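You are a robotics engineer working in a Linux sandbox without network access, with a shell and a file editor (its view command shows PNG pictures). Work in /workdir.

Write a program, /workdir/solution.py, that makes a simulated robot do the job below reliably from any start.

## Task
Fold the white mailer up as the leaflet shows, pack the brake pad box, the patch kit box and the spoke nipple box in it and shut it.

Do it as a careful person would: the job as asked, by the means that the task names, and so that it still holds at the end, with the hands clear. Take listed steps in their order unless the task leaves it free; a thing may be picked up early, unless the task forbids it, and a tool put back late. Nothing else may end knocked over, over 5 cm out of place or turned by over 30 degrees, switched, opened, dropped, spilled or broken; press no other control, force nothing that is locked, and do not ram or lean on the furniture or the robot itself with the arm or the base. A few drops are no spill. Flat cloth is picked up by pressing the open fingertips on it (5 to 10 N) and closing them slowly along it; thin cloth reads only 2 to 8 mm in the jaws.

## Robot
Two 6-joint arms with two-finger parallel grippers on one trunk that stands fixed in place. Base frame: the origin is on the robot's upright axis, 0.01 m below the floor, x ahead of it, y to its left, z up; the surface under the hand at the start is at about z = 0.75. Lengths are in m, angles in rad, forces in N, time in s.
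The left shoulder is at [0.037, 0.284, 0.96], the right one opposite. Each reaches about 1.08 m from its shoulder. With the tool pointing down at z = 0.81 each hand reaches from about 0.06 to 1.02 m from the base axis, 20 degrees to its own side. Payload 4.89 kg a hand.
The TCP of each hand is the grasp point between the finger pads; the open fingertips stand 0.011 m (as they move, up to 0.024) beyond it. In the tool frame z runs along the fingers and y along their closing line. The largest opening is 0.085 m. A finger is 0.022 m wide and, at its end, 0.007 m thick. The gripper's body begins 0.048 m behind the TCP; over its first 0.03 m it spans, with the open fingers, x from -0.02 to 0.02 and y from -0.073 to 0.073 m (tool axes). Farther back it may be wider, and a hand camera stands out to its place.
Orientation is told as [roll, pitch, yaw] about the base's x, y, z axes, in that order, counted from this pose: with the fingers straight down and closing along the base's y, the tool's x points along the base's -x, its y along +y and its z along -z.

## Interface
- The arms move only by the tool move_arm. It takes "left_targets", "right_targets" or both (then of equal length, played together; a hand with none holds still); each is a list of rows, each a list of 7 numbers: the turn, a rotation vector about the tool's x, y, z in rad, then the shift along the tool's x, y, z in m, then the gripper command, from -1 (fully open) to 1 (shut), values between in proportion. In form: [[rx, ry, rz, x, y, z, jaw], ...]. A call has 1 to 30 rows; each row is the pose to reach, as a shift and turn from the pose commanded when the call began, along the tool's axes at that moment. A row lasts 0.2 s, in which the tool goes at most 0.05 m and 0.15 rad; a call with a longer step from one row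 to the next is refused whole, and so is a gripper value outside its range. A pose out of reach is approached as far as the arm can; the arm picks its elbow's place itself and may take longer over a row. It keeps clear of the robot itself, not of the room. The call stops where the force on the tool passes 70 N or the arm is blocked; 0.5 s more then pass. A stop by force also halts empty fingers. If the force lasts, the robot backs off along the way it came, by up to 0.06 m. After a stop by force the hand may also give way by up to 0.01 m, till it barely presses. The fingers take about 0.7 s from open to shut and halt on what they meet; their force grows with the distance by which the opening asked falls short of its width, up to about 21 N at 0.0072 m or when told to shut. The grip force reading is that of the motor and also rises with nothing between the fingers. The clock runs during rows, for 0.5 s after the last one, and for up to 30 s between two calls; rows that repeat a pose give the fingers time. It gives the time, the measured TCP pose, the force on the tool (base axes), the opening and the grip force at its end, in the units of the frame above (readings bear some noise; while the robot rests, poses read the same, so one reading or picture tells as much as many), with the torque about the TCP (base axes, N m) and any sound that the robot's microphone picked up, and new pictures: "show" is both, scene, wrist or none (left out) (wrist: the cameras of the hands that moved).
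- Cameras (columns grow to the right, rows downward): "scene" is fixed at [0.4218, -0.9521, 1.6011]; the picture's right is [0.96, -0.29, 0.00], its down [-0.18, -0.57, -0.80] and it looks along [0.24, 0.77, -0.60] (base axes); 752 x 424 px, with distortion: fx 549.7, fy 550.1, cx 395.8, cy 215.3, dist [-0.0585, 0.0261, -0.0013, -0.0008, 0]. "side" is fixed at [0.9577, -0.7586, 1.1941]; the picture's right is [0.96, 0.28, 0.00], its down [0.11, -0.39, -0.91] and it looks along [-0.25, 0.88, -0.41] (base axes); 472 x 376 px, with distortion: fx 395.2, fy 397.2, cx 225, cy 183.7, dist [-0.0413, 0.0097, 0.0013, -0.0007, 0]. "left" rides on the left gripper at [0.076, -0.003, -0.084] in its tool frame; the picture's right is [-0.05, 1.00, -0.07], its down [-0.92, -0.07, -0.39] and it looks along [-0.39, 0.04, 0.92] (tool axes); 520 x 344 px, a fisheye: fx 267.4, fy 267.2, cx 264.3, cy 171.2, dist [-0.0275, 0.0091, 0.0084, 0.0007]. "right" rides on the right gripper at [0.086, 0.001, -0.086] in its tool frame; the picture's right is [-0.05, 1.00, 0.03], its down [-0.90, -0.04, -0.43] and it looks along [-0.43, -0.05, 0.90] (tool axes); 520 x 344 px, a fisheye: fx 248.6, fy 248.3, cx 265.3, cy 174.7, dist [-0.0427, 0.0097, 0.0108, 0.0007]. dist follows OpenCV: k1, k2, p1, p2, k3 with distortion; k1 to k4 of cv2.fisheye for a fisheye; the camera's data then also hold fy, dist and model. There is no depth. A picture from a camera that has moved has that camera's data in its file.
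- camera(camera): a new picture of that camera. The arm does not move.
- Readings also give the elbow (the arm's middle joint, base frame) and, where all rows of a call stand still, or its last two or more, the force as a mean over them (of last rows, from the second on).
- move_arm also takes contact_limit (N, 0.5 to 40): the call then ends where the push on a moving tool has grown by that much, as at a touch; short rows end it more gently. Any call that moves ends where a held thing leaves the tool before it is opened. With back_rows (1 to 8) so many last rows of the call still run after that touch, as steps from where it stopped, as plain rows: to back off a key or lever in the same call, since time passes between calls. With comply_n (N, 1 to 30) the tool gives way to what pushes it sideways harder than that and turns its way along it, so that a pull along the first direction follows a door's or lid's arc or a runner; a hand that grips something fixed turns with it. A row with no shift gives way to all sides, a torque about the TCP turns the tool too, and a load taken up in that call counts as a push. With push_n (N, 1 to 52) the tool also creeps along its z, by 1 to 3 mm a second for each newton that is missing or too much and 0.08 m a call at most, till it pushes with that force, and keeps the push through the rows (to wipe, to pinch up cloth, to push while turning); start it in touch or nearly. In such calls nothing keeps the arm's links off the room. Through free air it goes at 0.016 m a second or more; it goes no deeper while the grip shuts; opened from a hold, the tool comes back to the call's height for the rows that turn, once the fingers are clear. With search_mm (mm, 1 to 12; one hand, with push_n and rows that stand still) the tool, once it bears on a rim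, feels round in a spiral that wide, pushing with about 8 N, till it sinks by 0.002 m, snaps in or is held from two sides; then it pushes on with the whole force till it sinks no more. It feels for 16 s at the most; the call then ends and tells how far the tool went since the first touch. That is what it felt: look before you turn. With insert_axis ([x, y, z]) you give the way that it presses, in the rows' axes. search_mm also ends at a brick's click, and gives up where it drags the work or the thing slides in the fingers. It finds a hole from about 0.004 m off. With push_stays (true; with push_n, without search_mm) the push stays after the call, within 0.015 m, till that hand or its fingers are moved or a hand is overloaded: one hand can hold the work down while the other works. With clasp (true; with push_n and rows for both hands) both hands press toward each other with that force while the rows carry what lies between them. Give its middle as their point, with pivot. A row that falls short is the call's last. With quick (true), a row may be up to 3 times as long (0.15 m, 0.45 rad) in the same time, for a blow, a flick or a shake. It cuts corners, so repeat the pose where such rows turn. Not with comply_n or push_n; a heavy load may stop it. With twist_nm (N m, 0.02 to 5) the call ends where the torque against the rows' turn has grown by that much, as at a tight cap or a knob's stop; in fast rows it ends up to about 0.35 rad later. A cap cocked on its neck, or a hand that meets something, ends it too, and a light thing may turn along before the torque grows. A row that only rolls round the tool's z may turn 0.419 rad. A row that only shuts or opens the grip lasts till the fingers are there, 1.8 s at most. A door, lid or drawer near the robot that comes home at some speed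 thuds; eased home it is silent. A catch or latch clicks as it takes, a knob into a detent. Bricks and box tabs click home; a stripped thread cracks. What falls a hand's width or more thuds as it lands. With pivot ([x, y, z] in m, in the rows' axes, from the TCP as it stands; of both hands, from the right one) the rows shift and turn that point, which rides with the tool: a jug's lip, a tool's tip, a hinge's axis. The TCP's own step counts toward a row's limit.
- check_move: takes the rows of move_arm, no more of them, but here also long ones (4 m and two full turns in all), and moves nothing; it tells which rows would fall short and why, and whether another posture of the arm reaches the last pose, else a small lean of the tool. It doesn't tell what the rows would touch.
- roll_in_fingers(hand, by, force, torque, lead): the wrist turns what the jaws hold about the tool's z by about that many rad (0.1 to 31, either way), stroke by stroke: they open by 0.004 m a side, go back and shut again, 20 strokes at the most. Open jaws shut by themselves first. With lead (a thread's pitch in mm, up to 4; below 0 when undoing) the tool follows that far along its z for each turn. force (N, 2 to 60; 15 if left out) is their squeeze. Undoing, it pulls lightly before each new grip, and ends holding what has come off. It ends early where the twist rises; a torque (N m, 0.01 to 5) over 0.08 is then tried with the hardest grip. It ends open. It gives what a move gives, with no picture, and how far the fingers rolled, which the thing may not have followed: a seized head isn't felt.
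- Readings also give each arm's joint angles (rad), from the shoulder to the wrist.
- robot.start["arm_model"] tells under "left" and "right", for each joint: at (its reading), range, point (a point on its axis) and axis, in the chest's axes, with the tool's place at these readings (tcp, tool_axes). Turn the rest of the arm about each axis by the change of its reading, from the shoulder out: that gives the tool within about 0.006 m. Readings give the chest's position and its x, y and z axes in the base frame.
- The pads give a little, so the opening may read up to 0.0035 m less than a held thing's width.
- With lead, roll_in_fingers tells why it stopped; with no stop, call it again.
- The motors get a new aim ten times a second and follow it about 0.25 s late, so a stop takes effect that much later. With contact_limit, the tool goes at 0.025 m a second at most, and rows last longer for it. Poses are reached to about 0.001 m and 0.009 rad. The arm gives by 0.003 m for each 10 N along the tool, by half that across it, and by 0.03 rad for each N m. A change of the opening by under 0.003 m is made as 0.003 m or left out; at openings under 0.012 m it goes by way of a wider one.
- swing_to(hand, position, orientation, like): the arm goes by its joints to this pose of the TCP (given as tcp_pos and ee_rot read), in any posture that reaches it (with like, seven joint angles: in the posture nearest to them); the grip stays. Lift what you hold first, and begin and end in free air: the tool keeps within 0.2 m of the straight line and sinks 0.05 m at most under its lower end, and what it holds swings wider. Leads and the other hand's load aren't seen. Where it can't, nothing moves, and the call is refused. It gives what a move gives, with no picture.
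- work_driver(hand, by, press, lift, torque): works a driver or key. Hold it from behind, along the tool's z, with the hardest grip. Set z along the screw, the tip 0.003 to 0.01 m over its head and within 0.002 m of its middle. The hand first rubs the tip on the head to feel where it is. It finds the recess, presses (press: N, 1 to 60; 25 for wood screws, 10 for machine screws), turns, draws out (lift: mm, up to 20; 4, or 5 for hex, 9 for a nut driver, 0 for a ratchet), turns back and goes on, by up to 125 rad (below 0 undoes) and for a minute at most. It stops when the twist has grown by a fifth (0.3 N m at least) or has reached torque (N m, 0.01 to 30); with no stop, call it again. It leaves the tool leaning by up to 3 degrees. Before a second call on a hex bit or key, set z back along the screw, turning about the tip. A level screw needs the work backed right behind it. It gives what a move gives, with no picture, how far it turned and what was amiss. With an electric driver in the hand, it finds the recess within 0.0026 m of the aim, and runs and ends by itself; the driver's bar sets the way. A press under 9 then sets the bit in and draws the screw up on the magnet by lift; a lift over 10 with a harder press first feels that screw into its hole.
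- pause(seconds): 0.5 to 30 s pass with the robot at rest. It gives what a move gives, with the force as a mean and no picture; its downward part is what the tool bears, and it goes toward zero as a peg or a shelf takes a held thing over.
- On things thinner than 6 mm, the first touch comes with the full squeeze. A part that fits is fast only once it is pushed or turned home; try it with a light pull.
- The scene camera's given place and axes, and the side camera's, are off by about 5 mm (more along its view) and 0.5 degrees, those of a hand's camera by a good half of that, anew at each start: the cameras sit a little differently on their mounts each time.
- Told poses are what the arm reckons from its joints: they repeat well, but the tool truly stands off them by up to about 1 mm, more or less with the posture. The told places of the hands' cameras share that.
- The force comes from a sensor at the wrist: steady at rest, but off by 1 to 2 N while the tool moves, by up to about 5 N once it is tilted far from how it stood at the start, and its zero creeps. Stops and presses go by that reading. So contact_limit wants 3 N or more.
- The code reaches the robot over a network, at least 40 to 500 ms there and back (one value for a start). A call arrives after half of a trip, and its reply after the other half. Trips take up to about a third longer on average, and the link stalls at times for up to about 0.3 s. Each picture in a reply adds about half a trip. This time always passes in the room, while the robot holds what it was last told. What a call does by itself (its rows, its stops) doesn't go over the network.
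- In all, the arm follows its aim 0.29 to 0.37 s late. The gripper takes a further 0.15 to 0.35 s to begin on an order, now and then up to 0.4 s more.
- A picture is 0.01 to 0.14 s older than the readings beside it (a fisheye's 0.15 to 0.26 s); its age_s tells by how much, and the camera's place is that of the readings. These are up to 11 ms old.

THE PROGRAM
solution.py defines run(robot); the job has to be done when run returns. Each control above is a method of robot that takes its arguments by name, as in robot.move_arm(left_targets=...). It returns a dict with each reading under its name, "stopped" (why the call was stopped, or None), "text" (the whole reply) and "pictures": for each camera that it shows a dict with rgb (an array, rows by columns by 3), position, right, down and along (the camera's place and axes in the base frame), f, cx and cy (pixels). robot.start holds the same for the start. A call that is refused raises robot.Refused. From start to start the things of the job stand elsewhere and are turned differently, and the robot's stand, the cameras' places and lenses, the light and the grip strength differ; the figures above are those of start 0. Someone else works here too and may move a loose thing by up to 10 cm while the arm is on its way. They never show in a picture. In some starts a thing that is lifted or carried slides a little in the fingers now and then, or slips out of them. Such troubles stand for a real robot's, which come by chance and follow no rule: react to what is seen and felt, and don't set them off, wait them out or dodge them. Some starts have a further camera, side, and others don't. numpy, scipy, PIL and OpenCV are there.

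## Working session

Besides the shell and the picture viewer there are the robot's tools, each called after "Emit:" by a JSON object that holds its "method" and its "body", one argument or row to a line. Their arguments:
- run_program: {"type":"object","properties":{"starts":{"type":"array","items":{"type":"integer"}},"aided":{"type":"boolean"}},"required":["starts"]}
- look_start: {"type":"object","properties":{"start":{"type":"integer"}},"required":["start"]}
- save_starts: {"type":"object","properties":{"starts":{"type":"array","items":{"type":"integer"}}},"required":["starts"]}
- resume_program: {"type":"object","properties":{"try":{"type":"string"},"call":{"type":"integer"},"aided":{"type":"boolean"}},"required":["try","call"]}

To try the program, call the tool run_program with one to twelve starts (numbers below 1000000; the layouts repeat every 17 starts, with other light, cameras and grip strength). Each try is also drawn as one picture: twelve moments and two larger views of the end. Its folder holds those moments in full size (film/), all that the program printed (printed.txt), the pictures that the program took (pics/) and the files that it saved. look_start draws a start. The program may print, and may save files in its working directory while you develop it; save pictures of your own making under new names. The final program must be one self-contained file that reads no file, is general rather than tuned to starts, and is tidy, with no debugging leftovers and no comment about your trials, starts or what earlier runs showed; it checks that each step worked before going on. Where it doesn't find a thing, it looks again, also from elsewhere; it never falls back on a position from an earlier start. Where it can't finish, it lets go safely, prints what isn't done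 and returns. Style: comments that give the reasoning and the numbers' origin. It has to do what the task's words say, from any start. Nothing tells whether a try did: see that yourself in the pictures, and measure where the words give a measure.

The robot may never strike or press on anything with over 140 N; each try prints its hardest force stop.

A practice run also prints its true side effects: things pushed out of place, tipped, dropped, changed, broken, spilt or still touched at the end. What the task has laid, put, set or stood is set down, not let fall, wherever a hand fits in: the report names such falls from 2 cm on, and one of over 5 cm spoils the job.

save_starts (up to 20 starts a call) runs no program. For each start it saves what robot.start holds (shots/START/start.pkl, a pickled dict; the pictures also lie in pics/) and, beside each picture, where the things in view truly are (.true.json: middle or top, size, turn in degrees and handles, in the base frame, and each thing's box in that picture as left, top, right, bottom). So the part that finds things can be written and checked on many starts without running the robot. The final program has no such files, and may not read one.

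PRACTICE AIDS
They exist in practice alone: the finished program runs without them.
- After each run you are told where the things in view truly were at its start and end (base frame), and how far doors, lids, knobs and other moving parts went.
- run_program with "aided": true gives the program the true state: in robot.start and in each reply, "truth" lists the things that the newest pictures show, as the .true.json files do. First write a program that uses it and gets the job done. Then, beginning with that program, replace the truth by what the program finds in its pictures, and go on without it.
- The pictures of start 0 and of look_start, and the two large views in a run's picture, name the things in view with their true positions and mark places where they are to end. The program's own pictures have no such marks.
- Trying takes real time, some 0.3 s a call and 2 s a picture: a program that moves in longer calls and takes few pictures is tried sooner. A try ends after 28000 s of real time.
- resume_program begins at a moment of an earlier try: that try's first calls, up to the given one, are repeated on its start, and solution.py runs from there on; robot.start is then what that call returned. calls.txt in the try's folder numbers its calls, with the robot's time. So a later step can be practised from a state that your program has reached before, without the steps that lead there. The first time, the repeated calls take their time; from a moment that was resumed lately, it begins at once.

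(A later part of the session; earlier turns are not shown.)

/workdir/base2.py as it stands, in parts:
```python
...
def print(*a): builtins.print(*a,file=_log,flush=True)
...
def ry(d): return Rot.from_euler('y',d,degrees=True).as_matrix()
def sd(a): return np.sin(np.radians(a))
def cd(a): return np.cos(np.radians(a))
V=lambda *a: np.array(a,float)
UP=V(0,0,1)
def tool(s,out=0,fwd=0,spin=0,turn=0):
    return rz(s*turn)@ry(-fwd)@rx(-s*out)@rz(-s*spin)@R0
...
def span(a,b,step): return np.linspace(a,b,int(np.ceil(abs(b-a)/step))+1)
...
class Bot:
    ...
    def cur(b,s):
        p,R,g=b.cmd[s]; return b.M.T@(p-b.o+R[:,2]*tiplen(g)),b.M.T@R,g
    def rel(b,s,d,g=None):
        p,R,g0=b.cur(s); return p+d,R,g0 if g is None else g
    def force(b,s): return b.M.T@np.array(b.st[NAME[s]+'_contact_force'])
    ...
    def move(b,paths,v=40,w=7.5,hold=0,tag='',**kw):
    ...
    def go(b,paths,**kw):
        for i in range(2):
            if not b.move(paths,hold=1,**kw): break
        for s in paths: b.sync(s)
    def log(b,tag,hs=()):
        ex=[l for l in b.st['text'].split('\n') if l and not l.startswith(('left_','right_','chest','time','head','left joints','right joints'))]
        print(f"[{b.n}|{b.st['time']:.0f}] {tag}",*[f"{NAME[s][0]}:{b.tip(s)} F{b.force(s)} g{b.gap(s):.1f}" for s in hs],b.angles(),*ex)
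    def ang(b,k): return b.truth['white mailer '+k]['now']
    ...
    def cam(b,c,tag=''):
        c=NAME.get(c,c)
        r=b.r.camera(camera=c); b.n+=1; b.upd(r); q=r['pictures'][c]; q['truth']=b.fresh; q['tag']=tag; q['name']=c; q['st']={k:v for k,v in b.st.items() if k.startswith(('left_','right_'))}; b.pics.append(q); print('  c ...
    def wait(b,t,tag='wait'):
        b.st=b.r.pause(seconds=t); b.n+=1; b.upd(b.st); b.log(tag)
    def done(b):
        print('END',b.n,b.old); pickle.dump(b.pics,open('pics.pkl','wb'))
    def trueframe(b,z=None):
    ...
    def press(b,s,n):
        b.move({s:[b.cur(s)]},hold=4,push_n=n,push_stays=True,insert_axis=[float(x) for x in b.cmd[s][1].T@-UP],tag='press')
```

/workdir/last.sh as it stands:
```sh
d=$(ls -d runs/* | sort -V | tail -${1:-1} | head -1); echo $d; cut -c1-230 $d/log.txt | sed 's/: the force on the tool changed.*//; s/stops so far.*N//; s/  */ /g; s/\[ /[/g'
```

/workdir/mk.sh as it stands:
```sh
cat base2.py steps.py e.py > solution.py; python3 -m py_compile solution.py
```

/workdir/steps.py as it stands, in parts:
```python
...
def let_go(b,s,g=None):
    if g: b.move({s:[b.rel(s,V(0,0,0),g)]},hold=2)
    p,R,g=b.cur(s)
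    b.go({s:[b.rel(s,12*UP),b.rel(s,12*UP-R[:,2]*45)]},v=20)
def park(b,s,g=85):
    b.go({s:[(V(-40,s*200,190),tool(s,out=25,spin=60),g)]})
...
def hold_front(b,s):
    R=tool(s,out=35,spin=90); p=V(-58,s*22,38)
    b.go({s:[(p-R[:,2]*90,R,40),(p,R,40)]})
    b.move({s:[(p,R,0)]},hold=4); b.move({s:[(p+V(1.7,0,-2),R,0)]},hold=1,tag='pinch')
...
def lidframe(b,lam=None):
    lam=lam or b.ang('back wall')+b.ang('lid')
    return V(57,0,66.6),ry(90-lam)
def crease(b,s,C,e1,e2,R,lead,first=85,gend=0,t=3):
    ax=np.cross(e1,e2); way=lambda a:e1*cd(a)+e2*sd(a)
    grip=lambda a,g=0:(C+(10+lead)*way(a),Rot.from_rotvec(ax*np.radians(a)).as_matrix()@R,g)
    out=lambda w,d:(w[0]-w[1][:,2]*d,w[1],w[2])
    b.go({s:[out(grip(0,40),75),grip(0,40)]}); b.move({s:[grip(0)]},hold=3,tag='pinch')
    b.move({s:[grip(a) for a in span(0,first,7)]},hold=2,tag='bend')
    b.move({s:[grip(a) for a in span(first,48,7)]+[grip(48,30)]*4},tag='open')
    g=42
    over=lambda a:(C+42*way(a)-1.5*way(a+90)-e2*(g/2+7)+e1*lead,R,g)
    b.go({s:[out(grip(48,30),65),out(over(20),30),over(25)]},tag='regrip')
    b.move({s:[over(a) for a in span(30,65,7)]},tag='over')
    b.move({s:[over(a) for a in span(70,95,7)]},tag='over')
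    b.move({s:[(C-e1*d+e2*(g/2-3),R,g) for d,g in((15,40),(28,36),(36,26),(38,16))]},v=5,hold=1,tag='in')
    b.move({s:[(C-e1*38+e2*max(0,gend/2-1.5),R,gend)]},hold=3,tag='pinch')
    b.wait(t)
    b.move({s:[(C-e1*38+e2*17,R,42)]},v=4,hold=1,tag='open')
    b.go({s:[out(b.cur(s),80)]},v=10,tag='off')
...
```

Emit:
{"method": "resume_program", "body": {
  "try": "019_start0",
  "call": 167,
  "aided": true
}}

```text
start 0: the program ran to its end; ended at 453 s after 30 calls; force stops 0; side effects: mailer front is still touched; picture: runs/020_start0/film.png
truly, at the start (base frame, m): white mailer middle [0.609, 0.014, 0.751], turned -75.0 degrees; brake pad box middle [0.556, 0.347, 0.758], turned 41.0 degrees; white mailer inside top [0.613, 0.015, 0.753], turned -75.0 degrees; patch kit box middle [0.716, -0.285, 0.757], turned -100.0 degrees; spoke nipple box middle [0.855, -0.164, 0.758], turned -88.0 degrees; white mailer left wall top middle [0.568, 0.171, 0.751], turned to 0.0 degrees (shut 90.0, open 0.0); white mailer left inner wall middle [0.559, 0.205, 0.751], turned to 0.0 degrees (shut 90.0, open 0.0); white mailer left outer wall middle [0.577, 0.136, 0.751], turned to -0.0 degrees (shut 90.0, open 0.0); white mailer left back ear middle [0.665, 0.148, 0.751], turned to 0.0 degrees (shut 90.0, open 0.0); white mailer left front ear middle [0.495, 0.103, 0.751], turned to -0.0 degrees (shut 90.0, open 0.0); white mailer left lid wing middle [0.753, 0.162, 0.751], turned to 0.0 degrees (shut 90.0, open 0.0); white mailer back wall middle [0.695, 0.037, 0.751], turned to -0.0 degrees (shut 90.0, open 0.0); white mailer front wall middle [0.523, -0.008, 0.751], turned to -0.0 degrees (shut 90.0, open 0.0); white mailer right inner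 wall middle [0.659, -0.176, 0.751], turned to 0.0 degrees (shut 90.0, open 0.0); white mailer lid middle [0.78, 0.059, 0.751], turned to -0.0 degrees (shut 90.0, open 0.0); white mailer right wall top middle [0.65, -0.142, 0.751], turned to 0.0 degrees (shut 90.0, open 0.0)
truly, at the end (base frame, m): white mailer middle [0.62, 0.012, 0.752], turned -78.0 degrees; brake pad box middle [0.556, 0.347, 0.758], turned 41.0 degrees; patch kit box middle [0.716, -0.285, 0.757], turned -100.0 degrees; spoke nipple box middle [0.855, -0.164, 0.758], turned -88.0 degrees; white mailer front wall middle [0.564, 0.0, 0.784], turned to 90.1 degrees (shut 90.0, open 0.0); white mailer left lid wing middle [0.632, 0.095, 0.87], turned to 99.9 degrees (shut 90.0, open 0.0); white mailer right wall top middle [0.639, -0.076, 0.817], turned to 89.8 degrees (shut 90.0, open 0.0); white mailer right inner wall middle [0.638, -0.072, 0.785], turned to 89.6 degrees (shut 90.0, open 0.0); white mailer right outer wall middle [0.64, -0.079, 0.785], turned to 89.6 degrees (shut 90.0, open 0.0); white mailer left wall top middle [0.6, 0.101, 0.816], turned to 92.0 degrees (shut 90.0, open 0.0); white mailer back wall middle [0.675, 0.025, 0.785], turned to 89.3 degrees (shut 90.0, open 0.0); white mailer lid middle [0.672, 0.024, 0.872], turned to 3.9 degrees (shut 90.0, open 0.0); white mailer left outer wall middle [0.599, 0.104, 0.784], turned to 89.6 degrees (shut 90.0, open 0.0); white mailer left inner wall middle [0.601, 0.097, 0.784], turned to 87.4 degrees (shut 90.0, open 0.0); white mailer tuck flap middle [0.649, 0.02, 0.947], turned to 41.6 degrees (shut 90.0, open 0.0); white mailer right lid wing middle [0.694, -0.079, 0.872], turned to 1.1 degrees (shut 90.0, open 0.0)
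truly, parts that move: white mailer left wall top turns from 90 (shut) to 0 (open) degrees: 0 at the start, 0 to 98.9 on the way, 92 at the end; white mailer left inner wall turns from 90 (shut) to 0 (open) degrees: 0 at the start, 0 to 109.3 on the way, 87.4 at the end; white mailer left outer wall turns from 90 (shut) to 0 (open) degrees: -0 at the start, -0 to 90.4 on the way, 89.6 at the end; white mailer left back ear turns from 90 (shut) to 0 (open) degrees: 0 at the start, 0 to 90.1 on the way, 89.5 at the end; white mailer left front ear turns from 90 (shut) to 0 (open) degrees: -0 at the start, -0 to 91.7 on the way, 89.5 at the end; white mailer left lid wing turns from 90 (shut) to 0 (open) degrees: 0 at the start, -0.2 to 172 on the way, 99.9 at the end; white mailer back wall turns from 90 (shut) to 0 (open) degrees: -0 at the start, -0 to 91.2 on the way, 89.3 at the end; white mailer front wall turns from 90 (shut) to 0 (open) degrees: -0 at the start, -0 to 91.2 on the way, 90.1 at the end
```

```bash
cd /workdir && sh last.sh
```

```text
runs/020_start0
frame [619.4 12.4 749.8] 12.7
[1|370] look l:[-40.4 199.5 190. ] F[0.5 1.9 -1.3] g85.0 F=90 B=89 Lid=-8 rW=1 lfE=90 lO=90 rO=90 lT=92 rT=90 lI=87 rI=90 M=[0 0 1]13/0
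[4|376] pinch l:[76. 25.2 190.2] F[0.6 2.1 -0.8] g2.7 
[5|380] bend l:[57.9 26. 178.9] F[-1.6 3.6 -0.8] g3.1 Lid=-7 T=84 M=[1 0 1]13/0
[6|383] open l:[63.7 25.6 186.7] F[-0.4 3.8 -2.7] g30.0 B=90 Lid=-9 T=42 M=[0 -1 1]13/0
[7|386] regrip l:[91.2 26. 217.2] F[1.1 1.8 -0.3] g42.9 
[8|388] over l:[67.8 25.1 201. ] F[1.5 2.5 -0.1] g42.9 Lid=-2 T=43 M=[0 0 1]13/0
[9|390] over l:[60.2 24.5 181. ] F[1.5 1.5 2.1] g43.3 B=91 Lid=8 T=44
[10|393] in l:[63.2 24.9 138.4] F[0.9 1.3 0.7] g16.0 Lid=10 T=42 M=[0 1 1]13/0
[11|394] pinch l:[68.1 24.6 137.5] F[0.4 1.9 -0.5] g0.0 Lid=5 M=[0 0 1]13/0
[12|415] wait M=[0 1 1]13/0
[13|417] open l:[51.7 24.8 140.1] F[2.6 1.5 -0.4] g41.3 F=91 Lid=21 M=[0 1 3]13/2
[14|419] off l:[61.3 64.4 208.1] F[0.7 1.4 -1.2] g41.7 F=90 Lid=4 M=[0 0 1]13/0
[15|420] look l:[61.3 64.3 208.1] F[0.7 1.4 -1.2] g41.7 
[18|426] pinch l:[53.4 96.9 114.8] F[-0.2 1.8 -0.4] g3.1 B=90 lbE=90 M=[1 0 1]13/0
[19|430] bend l:[38.5 84.1 114.6] F[-1.5 3.7 0.9] g3.1 Lid=5 lW=85 M=[0 1 1]13/0
[20|433] open l:[42.3 92.2 114. ] F[-0.5 4.4 -2.5] g30.0 Lid=4 lW=43 M=[0 0 1]12/0
[21|436] regrip l:[65.3 126. 115.6] F[1. 4. -0.8] g42.1 M=[0 1 1]13/0
[22|437] over l:[43.4 106.7 113.3] F[1.4 4.7 -0.3] g42.1 lW=63 M=[0 0 1]13/0
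[23|439] over l:[39.2 85.5 113.7] F[1.4 6.1 -0.7] g42.1 lW=93 M=[0 -1 2]12/0
[24|442] in l:[47.7 44.9 113.5] F[0.6 5.3 -0.9] g14.8 Lid=3 lW=163
[25|444] pinch l:[52.1 44.2 114. ] F[0.2 4.5 -1.2] g9.0 lW=172 M=[0 -1 1]12/0
[26|447] wait 
[27|449] open l:[35.9 44.7 113.1] F[1.7 4.9 -1. ] g42.9 Lid=2 lW=135 M=[0 -1 2]12/0
[28|452] off l:[32.1 115. 150.3] F[1.3 3.5 -1. ] g41.0 B=89 Lid=4 lW=100
[29|452] look l:[32.1 114.9 150.3] F[1.4 3.6 -1. ] g41.0 
 cam 30 side 
END 30 {'F': 90, 'B': 89, 'Lid': 4, 'rW': 1, 'lfE': 90, 'lO': 90, 'rO': 90, 'lT': 92, 'rT': 90, 'lI': 87, 'rI': 90, 'M': '[0 -1 2]12/0', 'T': 42, 'lW': 100, 'lbE': 90}
```

```bash
cd /workdir && python3 - <<'E'
s=open('steps.py').read()
a=s.index("def crease")
s=s[:a]+'''def out(w,d): return w[0]-w[1][:,2]*d,w[1],w[2]
def flatten(b,s,C,e1,e2,R,gend=0,t=3):
    b.move({s:[(C-e1*d+e2*(g/2-3),R,g) for d,g in((15,40),(28,36),(36,26),(38,16))]},v=5,hold=1,tag='in')
    b.move({s:[(C-e1*38+e2*max(2,gend/2-1.5),R,gend)]},hold=3,tag='pinch')
    b.wait(t)
    b.move({s:[(C-e1*38+e2*17,R,42)]},v=4,hold=1,tag='open')
    b.go({s:[out(b.cur(s),80)]},v=10,tag='off')
def flap(b,s,t=3):
    lam=b.ang('back wall')+b.ang('lid'); R=tool(s,out=30,spin=90)
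    def grip(l,a,g=0):
        H,A=lidframe(b,l); return H+A@(V(0,s*25,109.5)+ry(-a)@V(0,0,15)),A@ry(-a)@R,g
    b.go({s:[out(grip(lam,0,40),75),grip(lam,0,40)]}); b.move({s:[grip(lam,0)]},hold=3,tag='pinch')
    b.move({s:[grip(lam+(52-lam)*a/122,a) for a in span(0,122,7)]},hold=5,tag='bend')
    b.move({s:[grip(52+38*k,122-55*k) for k in span(0,1,.12)]+[grip(90,67,30)]*4},tag='open')
    C=V(57,s*25,176); g=44
    b.go({s:[out(grip(90,67,30),65),(C+V(-12,s*20,80),R,g),(C+V(-10,0,40),R,g)]},tag='regrip')
    lam=b.ang('back wall')+b.ang('lid'); H,A=lidframe(b,lam); C=H+A@V(0,s*25,109.5); R=A@R
    b.move({s:[(C+A@V(-12,0,40),R,g),(C+A@V(-12,0,14),R,g)]},v=5,tag='over')
    b.move({s:[(C+A@V(-14,0,0),R,g)]},v=5,tag='over')
    flatten(b,s,C,A[:,2],-A[:,0],R,t=t)
def wing(b,s):
    H,A=lidframe(b); C=H+A@V(0,s*82.1,48); e1=V(0,s,0); e2=-A[:,0]; R=A@tool(s,out=62,spin=90); lead=5; first=85
    ax=np.cross(e1,e2); way=lambda a:e1*cd(a)+e2*sd(a)
    grip=lambda a,g=0:(C+(10+lead)*way(a),Rot.from_rotvec(ax*np.radians(a)).as_matrix()@R,g)
    b.go({s:[out(grip(0,40),75),grip(0,40)]}); b.move({s:[grip(0)]},hold=3,tag='pinch')
    b.move({s:[grip(a) for a in span(0,first,7)]},hold=2,tag='bend')
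    b.move({s:[grip(a) for a in span(first,48,7)]+[grip(48,30)]*4},tag='open')
    g=42
    over=lambda a:(C+42*way(a)-1.5*way(a+90)-e2*(g/2+7)+e1*lead,R,g)
    b.go({s:[out(grip(48,30),65),out(over(20),30),over(25)]},tag='regrip')
    b.move({s:[over(a) for a in span(30,95,7)]},tag='over')
    flatten(b,s,C,e1,e2,R,t=.5)
def shut(b,s):
    Rf=tool(-s,out=30,fwd=20); f=V(-62,-s*35,74)
    b.go({-s:[(f+V(-20,-s*20,50),Rf,0),(f+3*UP,Rf,0)]}); b.press(-s,12)
    R=tool(s,out=25)
    def at(l):
        H,A=lidframe(b,l); return H+A@V(1.5,s*35,85)+V(11*np.clip((170-l)/20,0,1),0,3),R,0
    p=at(70)[0]
    b.go({s:[(p+90*UP,R,0),(p,R,0)]},tag='behind',show='both')
    for A in(span(75,110,5),span(115,130,5),span(133,145,3),span(147,155,2),span(158,175,3),(178,180),(182,),(184,)):
        b.move({s:[at(l) for l in A]},tag='shut')
        if A[-1]==145: b.cam('side'); b.move({s:[b.cur(s)]},show='both',tag='look')
        if np.linalg.norm(b.force(s))>30: break
    b.go({s:[b.rel(s,60*UP)]},v=5,tag='off'); let_go(b,-s); park(b,s); park(b,-s)
'''
open('steps.py','w').write(s)
E
cat > e.py <<'E'
def run(robot):
    b=Bot(robot); b.trueframe(749.8); s=1
    def look(): b.move({s:[b.cur(s)]},show='both',tag='look')
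    try:
        look()
        b.go({s:[(V(0,120,290),tool(s,out=30,spin=90),40)]})
        flap(b,s,15)
        b.go({s:[(V(60,220,200),tool(s,out=50,spin=90),40)]})
        wing(b,s); park(b,s)
        let_go(b,-1,35); park(b,-1); b.trueframe()
        hold_front(b,1); s=-1; look(); b.trueframe()
        b.go({s:[(V(60,-220,200),tool(s,out=50,spin=90),40)]})
        wing(b,s); park(b,s)
        let_go(b,1,35); park(b,1); b.trueframe(); b.log('parked')
        shut(b,1); look(); b.cam('side')
    finally: b.done()
E
sh mk.sh
```

```text
(no output)
```

Emit:
{"method": "resume_program", "body": {
  "try": "019_start0",
  "call": 167,
  "aided": true
}}

```text
start 0: the program ran to its end; ended at 525 s after 69 calls; force stops 0; side effects: none; picture: runs/021_start0/film.png
truly, at the start (base frame, m): white mailer middle [0.609, 0.014, 0.751], turned -75.0 degrees; brake pad box middle [0.556, 0.347, 0.758], turned 41.0 degrees; white mailer inside top [0.613, 0.015, 0.753], turned -75.0 degrees; patch kit box middle [0.716, -0.285, 0.757], turned -100.0 degrees; spoke nipple box middle [0.855, -0.164, 0.758], turned -88.0 degrees; white mailer left wall top middle [0.568, 0.171, 0.751], turned to 0.0 degrees (shut 90.0, open 0.0); white mailer left inner wall middle [0.559, 0.205, 0.751], turned to 0.0 degrees (shut 90.0, open 0.0); white mailer left outer wall middle [0.577, 0.136, 0.751], turned to -0.0 degrees (shut 90.0, open 0.0); white mailer left back ear middle [0.665, 0.148, 0.751], turned to 0.0 degrees (shut 90.0, open 0.0); white mailer left front ear middle [0.495, 0.103, 0.751], turned to -0.0 degrees (shut 90.0, open 0.0); white mailer left lid wing middle [0.753, 0.162, 0.751], turned to 0.0 degrees (shut 90.0, open 0.0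); white mailer back wall middle [0.695, 0.037, 0.751], turned to -0.0 degrees (shut 90.0, open 0.0); white mailer front wall middle [0.523, -0.008, 0.751], turned to -0.0 degrees (shut 90.0, open 0.0); white mailer right inner wall middle [0.659, -0.176, 0.751], turned to 0.0 degrees (shut 90.0, open 0.0); white mailer lid middle [0.78, 0.059, 0.751], turned to -0.0 degrees (shut 90.0, open 0.0); white mailer right wall top middle [0.65, -0.142, 0.751], turned to 0.0 degrees (shut 90.0, open 0.0)
truly, at the end (base frame, m): white mailer middle [0.617, 0.016, 0.751], turned -74.0 degrees; brake pad box middle [0.556, 0.347, 0.758], turned 41.0 degrees; patch kit box middle [0.716, -0.285, 0.757], turned -100.0 degrees; spoke nipple box middle [0.855, -0.164, 0.758], turned -88.0 degrees; white mailer left lid wing middle [0.593, 0.092, 0.833], turned to 95.6 degrees (shut 90.0, open 0.0); white mailer left wall top middle [0.592, 0.103, 0.816], turned to 92.0 degrees (shut 90.0, open 0.0); white mailer right lid wing middle [0.637, -0.061, 0.833], turned to 95.7 degrees (shut 90.0, open 0.0); white mailer right wall top middle [0.642, -0.071, 0.816], turned to 89.8 degrees (shut 90.0, open 0.0); white mailer left outer wall middle [0.591, 0.106, 0.784], turned to 89.6 degrees (shut 90.0, open 0.0); white mailer left inner wall middle [0.593, 0.099, 0.784], turned to 87.4 degrees (shut 90.0, open 0.0); white mailer right outer wall middle [0.643, -0.074, 0.784], turned to 89.6 degrees (shut 90.0, open 0.0); white mailer tuck flap middle [0.577, 0.005, 0.86], turned to 103.7 degrees (shut 90.0, open 0.0); white mailer lid middle [0.63, 0.02, 0.851], turned to 49.9 degrees (shut 90.0, open 0.0); white mailer front wall middle [0.563, 0.0, 0.783], turned to 89.9 degrees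 (shut 90.0, open 0.0); white mailer back wall middle [0.671, 0.031, 0.784], turned to 90.6 degrees (shut 90.0, open 0.0)
truly, parts that move: white mailer left wall top turns from 90 (shut) to 0 (open) degrees: 0 at the start, 0 to 92 on the way, 92 at the end; white mailer left inner wall turns from 90 (shut) to 0 (open) degrees: 0 at the start, 0 to 87.4 on the way, 87.4 at the end; white mailer left outer wall turns from 90 (shut) to 0 (open) degrees: -0 at the start, -0 to 89.6 on the way, 89.6 at the end; white mailer left back ear turns from 90 (shut) to 0 (open) degrees: 0 at the start, 0 to 0 on the way, 0 at the end; white mailer left front ear turns from 90 (shut) to 0 (open) degrees: -0 at the start, -0 to -0 on the way, -0 at the end; white mailer left lid wing turns from 90 (shut) to 0 (open) degrees: 0 at the start, -0.4 to 172 on the way, 95.6 at the end; white mailer back wall turns from 90 (shut) to 0 (open) degrees: -0 at the start, -0 to 91.2 on the way, 90.6 at the end; white mailer front wall turns from 90 (shut) to 0 (open) degrees: -0 at the start, -0 to 90.6 on the way, 89.9 at the end
```

```bash
cd /workdir && sh last.sh
```

```text
runs/021_start0
frame [619.4 12.4 749.8] 12.7
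[1|370] look l:[-40.4 199.5 190. ] F[0.3 2. -1.2] g85.0 F=90 B=89 Lid=-8 rW=1 lO=90 rO=90 lT=92 rT=90 lI=87 rI=90 M=[0 0 1]13/0
[4|376] pinch l:[75.8 25. 189.7] F[0.7 2.2 -0.8] g2.7 M=[0 1 1]13/0
[5|381] bend l:[108.7 25.9 156.3] F[-1.4 4.8 1.2] g2.7 B=87 Lid=-33 T=120 M=[1 0 1]13/0
[6|385] open l:[43.4 25.5 181.8] F[-0.2 4.6 -2.5] g30.0 B=90 Lid=-7 T=64 M=[0 0 1]13/0
[7|389] regrip l:[46.8 25.4 215.7] F[0.2 2.7 -1.1] g44.1 
[8|391] over l:[58.3 25.2 191. ] F[0.7 1.6 0.6] g44.1 T=78 M=[0 1 1]13/0
[9|392] over l:[55.5 24.7 178.4] F[1. 2.5 2. ] g44.5 Lid=-6 T=97 M=[0 0 1]13/0
[10|395] in l:[60. 24.6 140.4] F[0.1 1.7 3.5] g16.8 Lid=-8 T=161
[11|397] pinch l:[62.8 24.5 138.3] F[-0.2 1.3 -0.1] g9.0 Lid=-7 T=172 M=[0 -1 1]12/0
[12|412] wait 
[13|414] open l:[48.4 24.7 140.5] F[1.2 2.2 0.5] g42.1 Lid=-5 T=140 M=[0 0 1]13/0
[14|416] off l:[55.7 64.9 209. ] F[0.8 1.6 -1.4] g42.1 Lid=-8 T=104 M=[0 1 1]13/0
[17|421] pinch l:[63.9 96.9 114.4] F[0.9 3.3 0.3] g3.1 Lid=-9 M=[0 -1 1]13/0
[18|425] bend l:[49. 84.1 118. ] F[-1.1 3.2 0.3] g3.1 B=89 Lid=-8 lW=84 M=[0 0 1]13/0
[19|428] open l:[53.2 92.6 115.7] F[-0.5 3.8 -2. ] g30.0 B=90 lW=42 M=[0 -1 1]12/0
[20|432] regrip l:[75.8 126.4 112.9] F[1.5 3.8 -0.2] g42.9 M=[0 0 1]13/0
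[21|435] over l:[50.2 84.9 116.2] F[1.8 5.5 0. ] g43.3 lW=94 M=[0 -1 2]12/0
[22|438] in l:[58.6 44.1 115. ] F[0.2 4.6 -1. ] g16.0 Lid=-9 lW=162
[23|440] pinch l:[61.6 44. 114.3] F[0.9 4.9 0. ] g9.0 lW=172 M=[0 -1 1]12/0
[24|441] wait 
[25|443] open l:[47.1 44. 117. ] F[1.4 3.7 -0.5] g42.9 Lid=-10 lW=136
[26|445] off l:[52.3 114.3 153.3] F[1. 3. -0.8] g41.3 B=89 Lid=-6 lW=96 M=[0 -1 2]12/0
frame [620. 12.8 749.8] 12.42
[33|457] pinch l:[-56.3 22.2 37.4] F[-0.4 2. 4.6] g2.7 Lid=-7 M=[0 0 1]12/0
[34|458] look r:[-39.5 -200.4 190.2] F[-0.7 0.4 -0.9] g85.0 
frame [620. 13. 749.8] 12.32
[37|463] pinch r:[63.9 -97. 114.3] F[-2.3 0.7 -0.7] g3.1 B=90 rW=0
[38|467] bend r:[48.7 -83.8 116.9] F[-3.4 0.2 1.5] g3.1 B=89 Lid=-6 rW=84
[39|470] open r:[52.2 -92.8 115.7] F[-3. 1.1 -1.4] g30.0 B=90 Lid=-8 rW=42
[40|473] regrip r:[75.1 -125.9 112.6] F[-2.1 0.5 -0.7] g42.1 
[41|476] over r:[49.4 -85.7 116.3] F[-1.2 -1.5 -0.7] g42.1 rW=93 M=[0 1 1]13/0
[42|480] in r:[58.3 -44.5 114.7] F[-2.2 -0.1 -1.1] g16.8 Lid=-10 rW=161
[43|481] pinch r:[61. -44.7 114.3] F[-2.3 -0.3 0. ] g8.6 Lid=-8 rW=172 M=[0 0 1]13/0
[44|482] wait 
[45|484] open r:[46.4 -44.5 116.4] F[-2.2 0.6 0.3] g42.5 Lid=-9 rW=138
[46|487] off r:[51.3 -114.6 153.5] F[-1.7 0.9 -0.2] g41.0 B=89 Lid=-8 rW=96 M=[0 -1 1]12/0
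frame [620. 13. 749.8] 12.32
[50|494] parked M=[0 0 1]12/0
[52|498] press r:[-61.9 -34.2 64.8] F[-1.1 1.9 11.8] g0.0 
[53|501] behind l:[98.8 35. 149.6] F[0.1 2. -0.8] g0.0 rfE=90
[54|503] shut l:[40.3 35.5 150. ] F[1.8 1.3 -0.5] g0.0 F=91 B=91 Lid=16 M=[0 0 2]12/1
[55|505] shut l:[14.9 35. 136.1] F[1.5 0.9 1.4] g0.0 Lid=36 M=[0 0 2]12/0
[56|506] shut l:[0.1 35.1 120.9] F[3.5 2.1 4.1] g0.0 F=90 Lid=50 M=[0 0 1]12/0
 cam 57 side M=[0 0 2]12/0
[58|507] look l:[-0.2 35.2 120.9] F[3.4 2.1 4.3] g0.0 
[59|509] shut l:[-8.4 36.4 114.1] F[4.1 0.9 3.4] g0.0 F=89 Lid=56 T=109 M=[-3 2 1]15/0
[60|511] shut l:[-26.9 34.9 80.3] F[4. 1.4 4.2] g0.0 F=91 Lid=81 T=115
[61|512] shut l:[-26.7 34.9 75.8] F[3.6 1. 10.6] g0.0 F=89 Lid=84 T=116
[62|513] shut l:[-26.5 35.1 73.7] F[4.3 0.9 13. ] g0.0 B=90 Lid=86 T=114
[63|514] shut l:[-25.9 35. 72.2] F[4.7 3.6 16.4] g0.0 Lid=87 T=111
[64|517] off l:[-27.9 36. 124.6] F[0.2 1.9 -1.5] g0.0 F=90 B=91 Lid=64 T=106 M=[-2 2 1]16/0
[68|524] look r:[-39.8 -200. 189.9] F[-0.7 0.6 -0.8] g85.0 Lid=50 T=104 M=[-2 4 1]16/0
 cam 69 side 
END 69 {'F': 90, 'B': 91, 'Lid': 50, 'lW': 96, 'rW': 96, 'lO': 90, 'rO': 90, 'lT': 92, 'rT': 90, 'lI': 87, 'rI': 90, 'M': '[-2 4 1]16/0', 'T': 104, 'rfE': 90}
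```

```bash
cd /workdir && cat > lastpics.py <<'E'
import sys,glob,re
from PIL import Image
d=sorted(glob.glob('runs/*'))[-1] if len(sys.argv)<3 else sys.argv[2]
fs=sorted(glob.glob(d+'/pics/*.png'))[-int(sys.argv[1]):]; print(fs)
o=Image.new('RGB',(1560,380*((len(fs)+2)//3)))
for i,f in enumerate(fs):
    im=Image.open(f)
    if 'side' in f: im=im.crop((70,100,310,275)).resize((520,380),Image.LANCZOS)
    if 'scene' in f: im=im.crop((230,120,490,310)).resize((520,380),Image.LANCZOS)
    o.paste(im,(520*(i%3),380*(i//3)))
o.save('v/a.png')
E
python3 lastpics.py 6
```

```text
['runs/021_start0/pics/271_side.png', 'runs/021_start0/pics/272_left.png', 'runs/021_start0/pics/272_scene.png', 'runs/021_start0/pics/282_right.png', 'runs/021_start0/pics/282_scene.png', 'runs/021_start0/pics/283_side.png']
```

View /workdir/v/a.png

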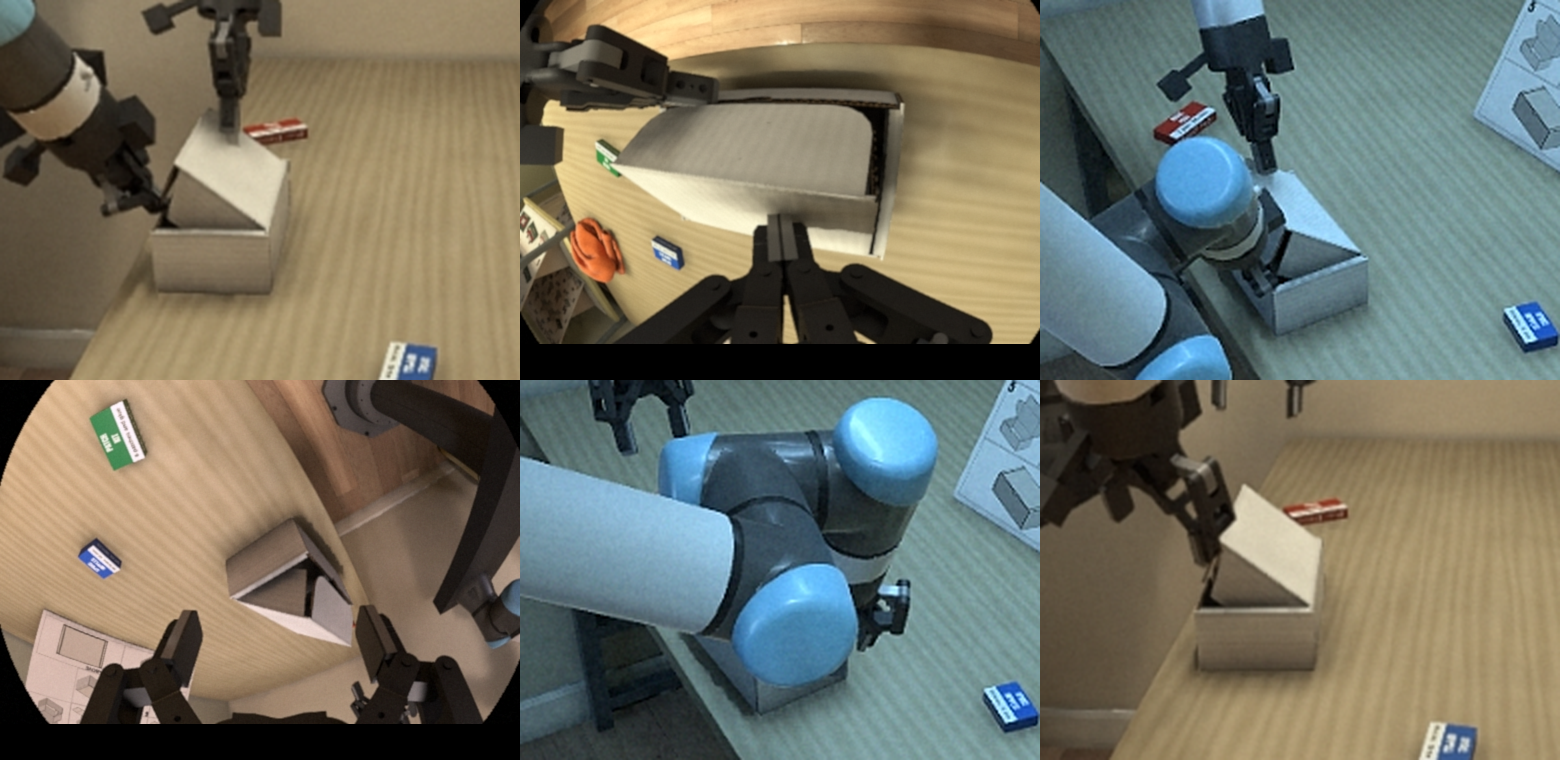

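```bash
cd /workdir && cat > e.py <<'E'
def run(robot):
    b=Bot(robot); b.trueframe(749.8); s=1
    def look(): b.move({s:[b.cur(s)]},show='both',tag='look')
    try:
        b.go({-1:[b.rel(-1,V(-15,0,8)),b.rel(-1,V(-50,-30,50))]},v=8,tag='away'); b.trueframe()
        R=tool(s,out=25)
        for z in(76,73,71,69,67,65,63):
            b.move({s:[(V(-30,33,z),R,0)]},hold=2,tag='shut')
            if b.st.get('heard'): break
        for z in(70,74,78,85,100,130):
            b.move({s:[(V(-30,33,z),R,0)]},v=3,hold=2,tag='up')
    finally: b.done()
E
sh mk.sh
```

```text
(no output)
```

Emit:
{"method": "resume_program", "body": {
  "try": "021_start0",
  "call": 227,
  "aided": true
}}

```text
start 0: the program ran to its end; ended at 535 s after 14 calls; force stops 0; side effects: none; picture: runs/022_start0/film.png
truly, at the start (base frame, m): white mailer middle [0.609, 0.014, 0.751], turned -75.0 degrees; brake pad box middle [0.556, 0.347, 0.758], turned 41.0 degrees; white mailer inside top [0.613, 0.015, 0.753], turned -75.0 degrees; patch kit box middle [0.716, -0.285, 0.757], turned -100.0 degrees; spoke nipple box middle [0.855, -0.164, 0.758], turned -88.0 degrees; white mailer left wall top middle [0.568, 0.171, 0.751], turned to 0.0 degrees (shut 90.0, open 0.0); white mailer left inner wall middle [0.559, 0.205, 0.751], turned to 0.0 degrees (shut 90.0, open 0.0); white mailer left outer wall middle [0.577, 0.136, 0.751], turned to -0.0 degrees (shut 90.0, open 0.0); white mailer left back ear middle [0.665, 0.148, 0.751], turned to 0.0 degrees (shut 90.0, open 0.0); white mailer left front ear middle [0.495, 0.103, 0.751], turned to -0.0 degrees (shut 90.0, open 0.0); white mailer left lid wing middle [0.753, 0.162, 0.751], turned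 to 0.0 degrees (shut 90.0, open 0.0); white mailer back wall middle [0.695, 0.037, 0.751], turned to -0.0 degrees (shut 90.0, open 0.0); white mailer front wall middle [0.523, -0.008, 0.751], turned to -0.0 degrees (shut 90.0, open 0.0); white mailer right inner wall middle [0.659, -0.176, 0.751], turned to 0.0 degrees (shut 90.0, open 0.0); white mailer lid middle [0.78, 0.059, 0.751], turned to -0.0 degrees (shut 90.0, open 0.0); white mailer right wall top middle [0.65, -0.142, 0.751], turned to 0.0 degrees (shut 90.0, open 0.0)
truly, at the end (base frame, m): white mailer middle [0.605, 0.015, 0.751], turned -72.0 degrees; brake pad box middle [0.556, 0.347, 0.758], turned 41.0 degrees; white mailer inside top [0.608, 0.016, 0.753], turned -72.0 degrees; patch kit box middle [0.716, -0.285, 0.757], turned -100.0 degrees; spoke nipple box middle [0.855, -0.164, 0.758], turned -88.0 degrees; white mailer lid middle [0.61, 0.017, 0.84], turned to 63.7 degrees (shut 90.0, open 0.0); white mailer tuck flap middle [0.558, 0.0, 0.834], turned to 105.3 degrees (shut 90.0, open 0.0); white mailer left lid wing middle [0.576, 0.089, 0.818], turned to 95.8 degrees (shut 90.0, open 0.0); white mailer left wall top middle [0.577, 0.101, 0.816], turned to 92.0 degrees (shut 90.0, open 0.0); white mailer right lid wing middle [0.624, -0.062, 0.818], turned to 96.1 degrees (shut 90.0, open 0.0); white mailer left inner wall middle [0.578, 0.097, 0.784], turned to 87.4 degrees (shut 90.0, open 0.0); white mailer right front ear middle [0.602, -0.08, 0.783], turned to 89.5 degrees (shut 90.0, open 0.0); white mailer left outer wall middle [0.576, 0.104, 0.784], turned to 89.6 degrees (shut 90.0, open 0.0); white mailer right wall top middle [0.632, -0.071, 0.816], turned to 89.8 degrees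 (shut 90.0, open 0.0); white mailer front wall middle [0.55, -0.002, 0.783], turned to 89.4 degrees (shut 90.0, open 0.0); white mailer back wall middle [0.658, 0.032, 0.784], turned to 91.1 degrees (shut 90.0, open 0.0)
truly, parts that move: white mailer left wall top turns from 90 (shut) to 0 (open) degrees: 0 at the start, 0 to 92 on the way, 92 at the end; white mailer left inner wall turns from 90 (shut) to 0 (open) degrees: 0 at the start, 0 to 87.4 on the way, 87.4 at the end; white mailer left outer wall turns from 90 (shut) to 0 (open) degrees: -0 at the start, -0 to 89.6 on the way, 89.6 at the end; white mailer left back ear turns from 90 (shut) to 0 (open) degrees: 0 at the start, 0 to 0 on the way, 0 at the end; white mailer left front ear turns from 90 (shut) to 0 (open) degrees: -0 at the start, -0 to -0 on the way, -0 at the end; white mailer left lid wing turns from 90 (shut) to 0 (open) degrees: 0 at the start, -0.4 to 172 on the way, 95.8 at the end; white mailer back wall turns from 90 (shut) to 0 (open) degrees: -0 at the start, -0 to 91.2 on the way, 91.1 at the end; white mailer front wall turns from 90 (shut) to 0 (open) degrees: -0 at the start, -0 to 90.6 on the way, 89.4 at the end
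```

```bash
cd /workdir && sh last.sh
```

```text
runs/022_start0
frame [617.3 13.9 749.8] 15.21
[1|514] away r:[-112.2 -62.4 109.8] F[-1.1 0.7 -1.3] g0.0 F=89 B=91 Lid=83 T=103 lW=96 rW=96 lO=90 lT=92 rT=90 lI=87 rI=90 M=[-1 1 1]15/0
frame [615.8 15. 749.8] 15.04
[2|516] shut l:[-30.4 33.3 73.9] F[0.4 1.8 0.7] g0.0 Lid=86 M=[-7 1 1]17/0
[3|517] shut l:[-30.4 33.4 71.1] F[0. 1.6 0.4] g0.0 Lid=87 M=[-7 2 1]17/0
[4|518] shut l:[-30.5 33.5 69.1] F[0.3 1.6 1. ] g0.0 Lid=89
[5|519] shut l:[-30.9 33.6 67.6] F[-0.1 1.7 1. ] g0.0 Lid=90
[6|520] shut l:[-30.5 33.5 65.4] F[-0. 1.9 1.7] g0.0 Lid=92
[7|522] shut l:[-30.5 33.5 64.9] F[-0.7 2.3 5.2] g0.0 
[8|523] shut l:[-30.5 33.5 64.7] F[-1.1 2.7 8.5] g0.0 
[9|525] up l:[-30.5 33.6 67.6] F[0.2 1.8 -0.1] g0.0 Lid=90
[10|526] up l:[-30.3 32.8 71.9] F[0.1 1.8 -0.7] g0.0 Lid=87
[11|528] up l:[-30.1 32.8 75.9] F[0.1 2. -0.5] g0.0 Lid=84
[12|529] up l:[-30.4 33. 83. ] F[0.2 2.2 -0.9] g0.0 Lid=80 M=[-8 2 1]17/0
[13|531] up l:[-30. 33.1 97.4] F[0.4 2.2 -1.2] g0.0 Lid=70 T=104 M=[-10 3 1]18/0
[14|535] up l:[-30.4 33.3 127.5] F[-0.1 2.1 -1.6] g0.0 Lid=64 T=105
END 14 {'F': 89, 'B': 91, 'Lid': 64, 'T': 105, 'lW': 96, 'rW': 96, 'lO': 90, 'lT': 92, 'rT': 90, 'lI': 87, 'rI': 90, 'M': '[-10 3 1]18/0'}
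```

```bash
cd /workdir
python3 - <<'E'
s=open('steps.py').read()
a=s.index("    C=V(57,s*25,176); g=44"); z=s.index("def wing")
s=s[:a]+"    b.go({s:[out(grip(90,67,30),65)]})\n"+s[z:]
a=s.index("def shut")
s=s[:a]+'''def shut(b,s):
    lam=b.ang('back wall')+b.ang('lid'); y=-s*52; rho=35
    def at(l,phi):
        H,A=lidframe(b,l); F=A@ry(-phi); R=tool(s,out=30,spin=90,fwd=np.clip((l+phi-195)*.65,0,45)); n=F[:,0]
        return H+A@V(0,y,109.5)+F[:,2]*rho+n*(1.5+11*abs(n@R[:,0])+7*abs(n@R[:,1])),R,0
    p,R,g=at(lam,b.ang('tuck flap')); q=at(lam,95)
    b.go({s:[(p+V(0,s*120,60),R,0),(V(q[0][0],y,p[2]+25),R,0)]},tag='above')
    b.move({s:[q]},v=5,tag='down')
    b.move({s:[at(lam+(104-lam)*k,95+15*k) for k in span(0,1,.15)]},tag='steer')
    Rb=tool(-s,out=45,fwd=-8); c=V(70.5,y-s*6,45)
    b.go({-s:[(c+V(25,-s*110,60),Rb,0),(c+V(15,0,0),Rb,0),(c,Rb,0)]},tag='stop')
    for A in(span(108,130,4),span(133,145,3),span(147,153,2),span(155,161,2)):
        b.move({s:[at(l,min(115,110+(l-108)*.15,115-(l-150)*.6)) for l in A]},tag='steer')
    b.cam('side')
    b.move({s:[b.rel(s,V(-14,0,0))]},v=3,hold=3,tag='relax')
    R=tool(s,out=30,spin=90)
    b.go({s:[b.rel(s,V(0,0,70)),(V(-35,0,145),R,0)]},tag='top')
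    for z in(90,76,73,71,69,67,65):
        b.move({s:[(V(-35,0,z),R,0)]},v=6,hold=2,tag='shut')
        if b.st.get('heard'): break
    b.go({s:[b.rel(s,50*UP)]},v=5,tag='off'); b.go({-s:[b.rel(-s,V(20,0,0)),b.rel(-s,V(25,-s*110,60))]}); park(b,s); park(b,-s)
'''
open('steps.py','w').write(s)
E
cat > e.py <<'E'
def run(robot):
    b=Bot(robot); b.trueframe(749.8); s=1
    def look(): b.move({s:[b.cur(s)]},show='both',tag='look')
    try:
        b.go({s:[out(b.cur(s),65),(V(60,220,200),tool(s,out=50,spin=90),40)]})
        wing(b,s); park(b,s)
        let_go(b,-1,35); park(b,-1); b.trueframe()
        hold_front(b,1); s=-1; look(); b.trueframe()
        b.go({s:[(V(60,-220,200),tool(s,out=50,spin=90),40)]})
        wing(b,s); park(b,s)
        let_go(b,1,35); park(b,1); look(); b.trueframe()
        shut(b,1); look(); b.wait(30); b.wait(30); b.cam('side')
    finally: b.done()
E
sh mk.sh
```

```text
(no output)
```

Emit:
{"method": "resume_program", "body": {
  "try": "021_start0",
  "call": 173,
  "aided": true
}}

```text
start 0: the program ran to its end; ended at 571 s after 63 calls; force stops 0; side effects: none; picture: runs/023_start0/film.png
truly, at the start (base frame, m): white mailer middle [0.609, 0.014, 0.751], turned -75.0 degrees; brake pad box middle [0.556, 0.347, 0.758], turned 41.0 degrees; white mailer inside top [0.613, 0.015, 0.753], turned -75.0 degrees; patch kit box middle [0.716, -0.285, 0.757], turned -100.0 degrees; spoke nipple box middle [0.855, -0.164, 0.758], turned -88.0 degrees; white mailer left wall top middle [0.568, 0.171, 0.751], turned to 0.0 degrees (shut 90.0, open 0.0); white mailer left inner wall middle [0.559, 0.205, 0.751], turned to 0.0 degrees (shut 90.0, open 0.0); white mailer left outer wall middle [0.577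, 0.136, 0.751], turned to -0.0 degrees (shut 90.0, open 0.0); white mailer left back ear middle [0.665, 0.148, 0.751], turned to 0.0 degrees (shut 90.0, open 0.0); white mailer left front ear middle [0.495, 0.103, 0.751], turned to -0.0 degrees (shut 90.0, open 0.0); white mailer left lid wing middle [0.753, 0.162, 0.751], turned to 0.0 degrees (shut 90.0, open 0.0); white mailer back wall middle [0.695, 0.037, 0.751], turned to -0.0 degrees (shut 90.0, open 0.0); white mailer front wall middle [0.523, -0.008, 0.751], turned to -0.0 degrees (shut 90.0, open 0.0); white mailer right inner wall middle [0.659, -0.176, 0.751], turned to 0.0 degrees (shut 90.0, open 0.0); white mailer lid middle [0.78, 0.059, 0.751], turned to -0.0 degrees (shut 90.0, open 0.0); white mailer right wall top middle [0.65, -0.142, 0.751], turned to 0.0 degrees (shut 90.0, open 0.0)
truly, at the end (base frame, m): white mailer middle [0.638, 0.033, 0.751], turned -97.0 degrees; brake pad box middle [0.556, 0.347, 0.758], turned 41.0 degrees; white mailer inside top [0.642, 0.032, 0.753], turned -97.0 degrees; patch kit box middle [0.716, -0.285, 0.757], turned -100.0 degrees; spoke nipple box middle [0.855, -0.164, 0.758], turned -88.0 degrees; white mailer right lid wing middle [0.658, -0.05, 0.87], turned to 96.3 degrees (shut 90.0, open 0.0); white mailer left lid wing middle [0.679, 0.108, 0.87], turned to 95.2 degrees (shut 90.0, open 0.0); white mailer right wall top middle [0.627, -0.057, 0.816], turned to 89.8 degrees (shut 90.0, open 0.0); white mailer left wall top middle [0.65, 0.122, 0.816], turned to 91.9 degrees (shut 90.0, open 0.0); white mailer right outer wall middle [0.626, -0.06, 0.784], turned to 89.6 degrees (shut 90.0, open 0.0); white mailer tuck flap middle [0.664, 0.029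, 0.937], turned to 64.4 degrees (shut 90.0, open 0.0); white mailer left outer wall middle [0.65, 0.125, 0.784], turned to 89.6 degrees (shut 90.0, open 0.0); white mailer right inner wall middle [0.627, -0.053, 0.784], turned to 89.6 degrees (shut 90.0, open 0.0); white mailer left inner wall middle [0.649, 0.118, 0.784], turned to 87.4 degrees (shut 90.0, open 0.0); white mailer front wall middle [0.583, 0.04, 0.783], turned to 90.5 degrees (shut 90.0, open 0.0); white mailer lid middle [0.692, 0.026, 0.871], turned to 1.8 degrees (shut 90.0, open 0.0)
truly, parts that move: white mailer left wall top turns from 90 (shut) to 0 (open) degrees: 0 at the start, 0 to 92 on the way, 91.9 at the end; white mailer left inner wall turns from 90 (shut) to 0 (open) degrees: 0 at the start, 0 to 87.4 on the way, 87.4 at the end; white mailer left outer wall turns from 90 (shut) to 0 (open) degrees: -0 at the start, -0 to 89.6 on the way, 89.6 at the end; white mailer left back ear turns from 90 (shut) to 0 (open) degrees: 0 at the start, 0 to 0 on the way, 0 at the end; white mailer left front ear turns from 90 (shut) to 0 (open) degrees: -0 at the start, -0 to -0 on the way, -0 at the end; white mailer left lid wing turns from 90 (shut) to 0 (open) degrees: 0 at the start, -0.3 to 172 on the way, 95.2 at the end; white mailer back wall turns from 90 (shut) to 0 (open) degrees: -0 at the start, -0 to 91.2 on the way, 90.3 at the end; white mailer front wall turns from 90 (shut) to 0 (open) degrees: -0 at the start, -0 to 90.7 on the way, 90.5 at the end
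```

```bash
cd /workdir && sh last.sh | sed -n '/look/,$p' | tail -32
```

```text
[27|448] over r:[50.4 -85.3 116.9] F[-1.4 -1.4 -1.4] g42.1 Lid=-8 rW=93 M=[0 1 1]13/0
[28|451] in r:[59.2 -44.4 115.2] F[-1.8 -1. -0.5] g13.7 Lid=-10 rW=165
[29|453] pinch r:[62.2 -44.3 115. ] F[-2.1 -0.1 -0.5] g8.6 rW=172 M=[0 0 1]13/0
[30|454] wait 
[31|455] open r:[48.2 -44.5 117.6] F[-2.1 0.3 -0.2] g42.5 rW=139
[32|458] off r:[53.7 -114.8 154.1] F[-1.8 0.7 -0.4] g40.6 Lid=-11 rW=96
[37|465] look r:[-39.6 -200.5 190.2] F[-0.9 0.7 -0.3] g85.0 
frame [618.7 12.9 749.8] 12.81
[38|468] above l:[45.3 -52.4 227.4] F[0.7 2.5 -1. ] g0.0 
[39|471] down l:[44.5 -51.5 186.4] F[0.4 2.1 1. ] g0.0 Lid=-9 T=91 M=[0 0 2]13/1
[40|473] steer l:[-4.5 -51.8 162.2] F[0.1 3.4 0.4] g0.0 Lid=18 T=98 M=[6 -1 1]14/0
[41|477] stop r:[70.3 -57.4 44.7] F[0.3 0.9 -1.1] g0.0 B=91 Lid=13 T=104 M=[1 -3 1]14/0
[42|479] steer l:[-38. -51.3 125.1] F[-1.2 3.3 0.1] g0.0 Lid=33 T=109
[43|480] steer l:[-49.2 -52.3 96.9] F[-0.3 3.6 -2.4] g0.0 Lid=4 T=64
[44|482] steer l:[-52.6 -52. 82.4] F[-0.3 4.6 -2.3] g0.0 
[45|483] steer l:[-57.1 -52.3 71.7] F[-0.2 4.2 5.3] g0.0 M=[1 -3 2]14/1
 cam 46 side 
[47|486] relax l:[-71.6 -52.6 70. ] F[-0.6 3.4 2.3] g0.0 M=[-1 -3 14]14/14
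[48|488] top l:[-35.4 0.2 145.2] F[0.1 1.9 -0.8] g0.0 B=90 Lid=3 T=66 M=[11 8 1]4/0
[49|491] shut l:[-34.7 -0.7 90.6] F[0.6 2. -0.7] g0.0 Lid=2 T=64 M=[24 14 1]-7/0
[50|493] shut l:[-35.1 -0.7 76.7] F[0.4 2.3 -0.6] g0.0 
[51|494] shut l:[-34.9 -0.7 73.6] F[0.3 2.2 -0.8] g0.0 
[52|495] shut l:[-35.1 -0.6 71.5] F[0.4 2.1 -0.6] g0.0 
[53|497] shut l:[-34.4 -0. 70.9] F[-0.4 3. 3.8] g0.0 M=[24 15 1]-7/0
[54|498] shut l:[-34.2 -0.1 70.8] F[-1. 2.5 7.8] g0.0 
[55|499] shut l:[-33.8 -0.2 70.7] F[-1.1 2.4 10.4] g0.0 F=91
[56|502] off l:[-34.9 -0.1 114.7] F[0.2 2.2 -1.8] g0.0 F=90 M=[23 15 1]-7/0
[60|510] look r:[-39.4 -200.3 189.3] F[-0.6 0.4 -0.8] g84.6 
[61|540] wait 
[62|571] wait 
 cam 63 side 
END 63 {'F': 90, 'B': 90, 'Lid': 2, 'T': 64, 'lW': 95, 'lO': 90, 'rO': 90, 'lT': 92, 'rT': 90, 'lI': 87, 'rI': 90, 'M': '[23 15 1]-7/0', 'rW': 96}
```

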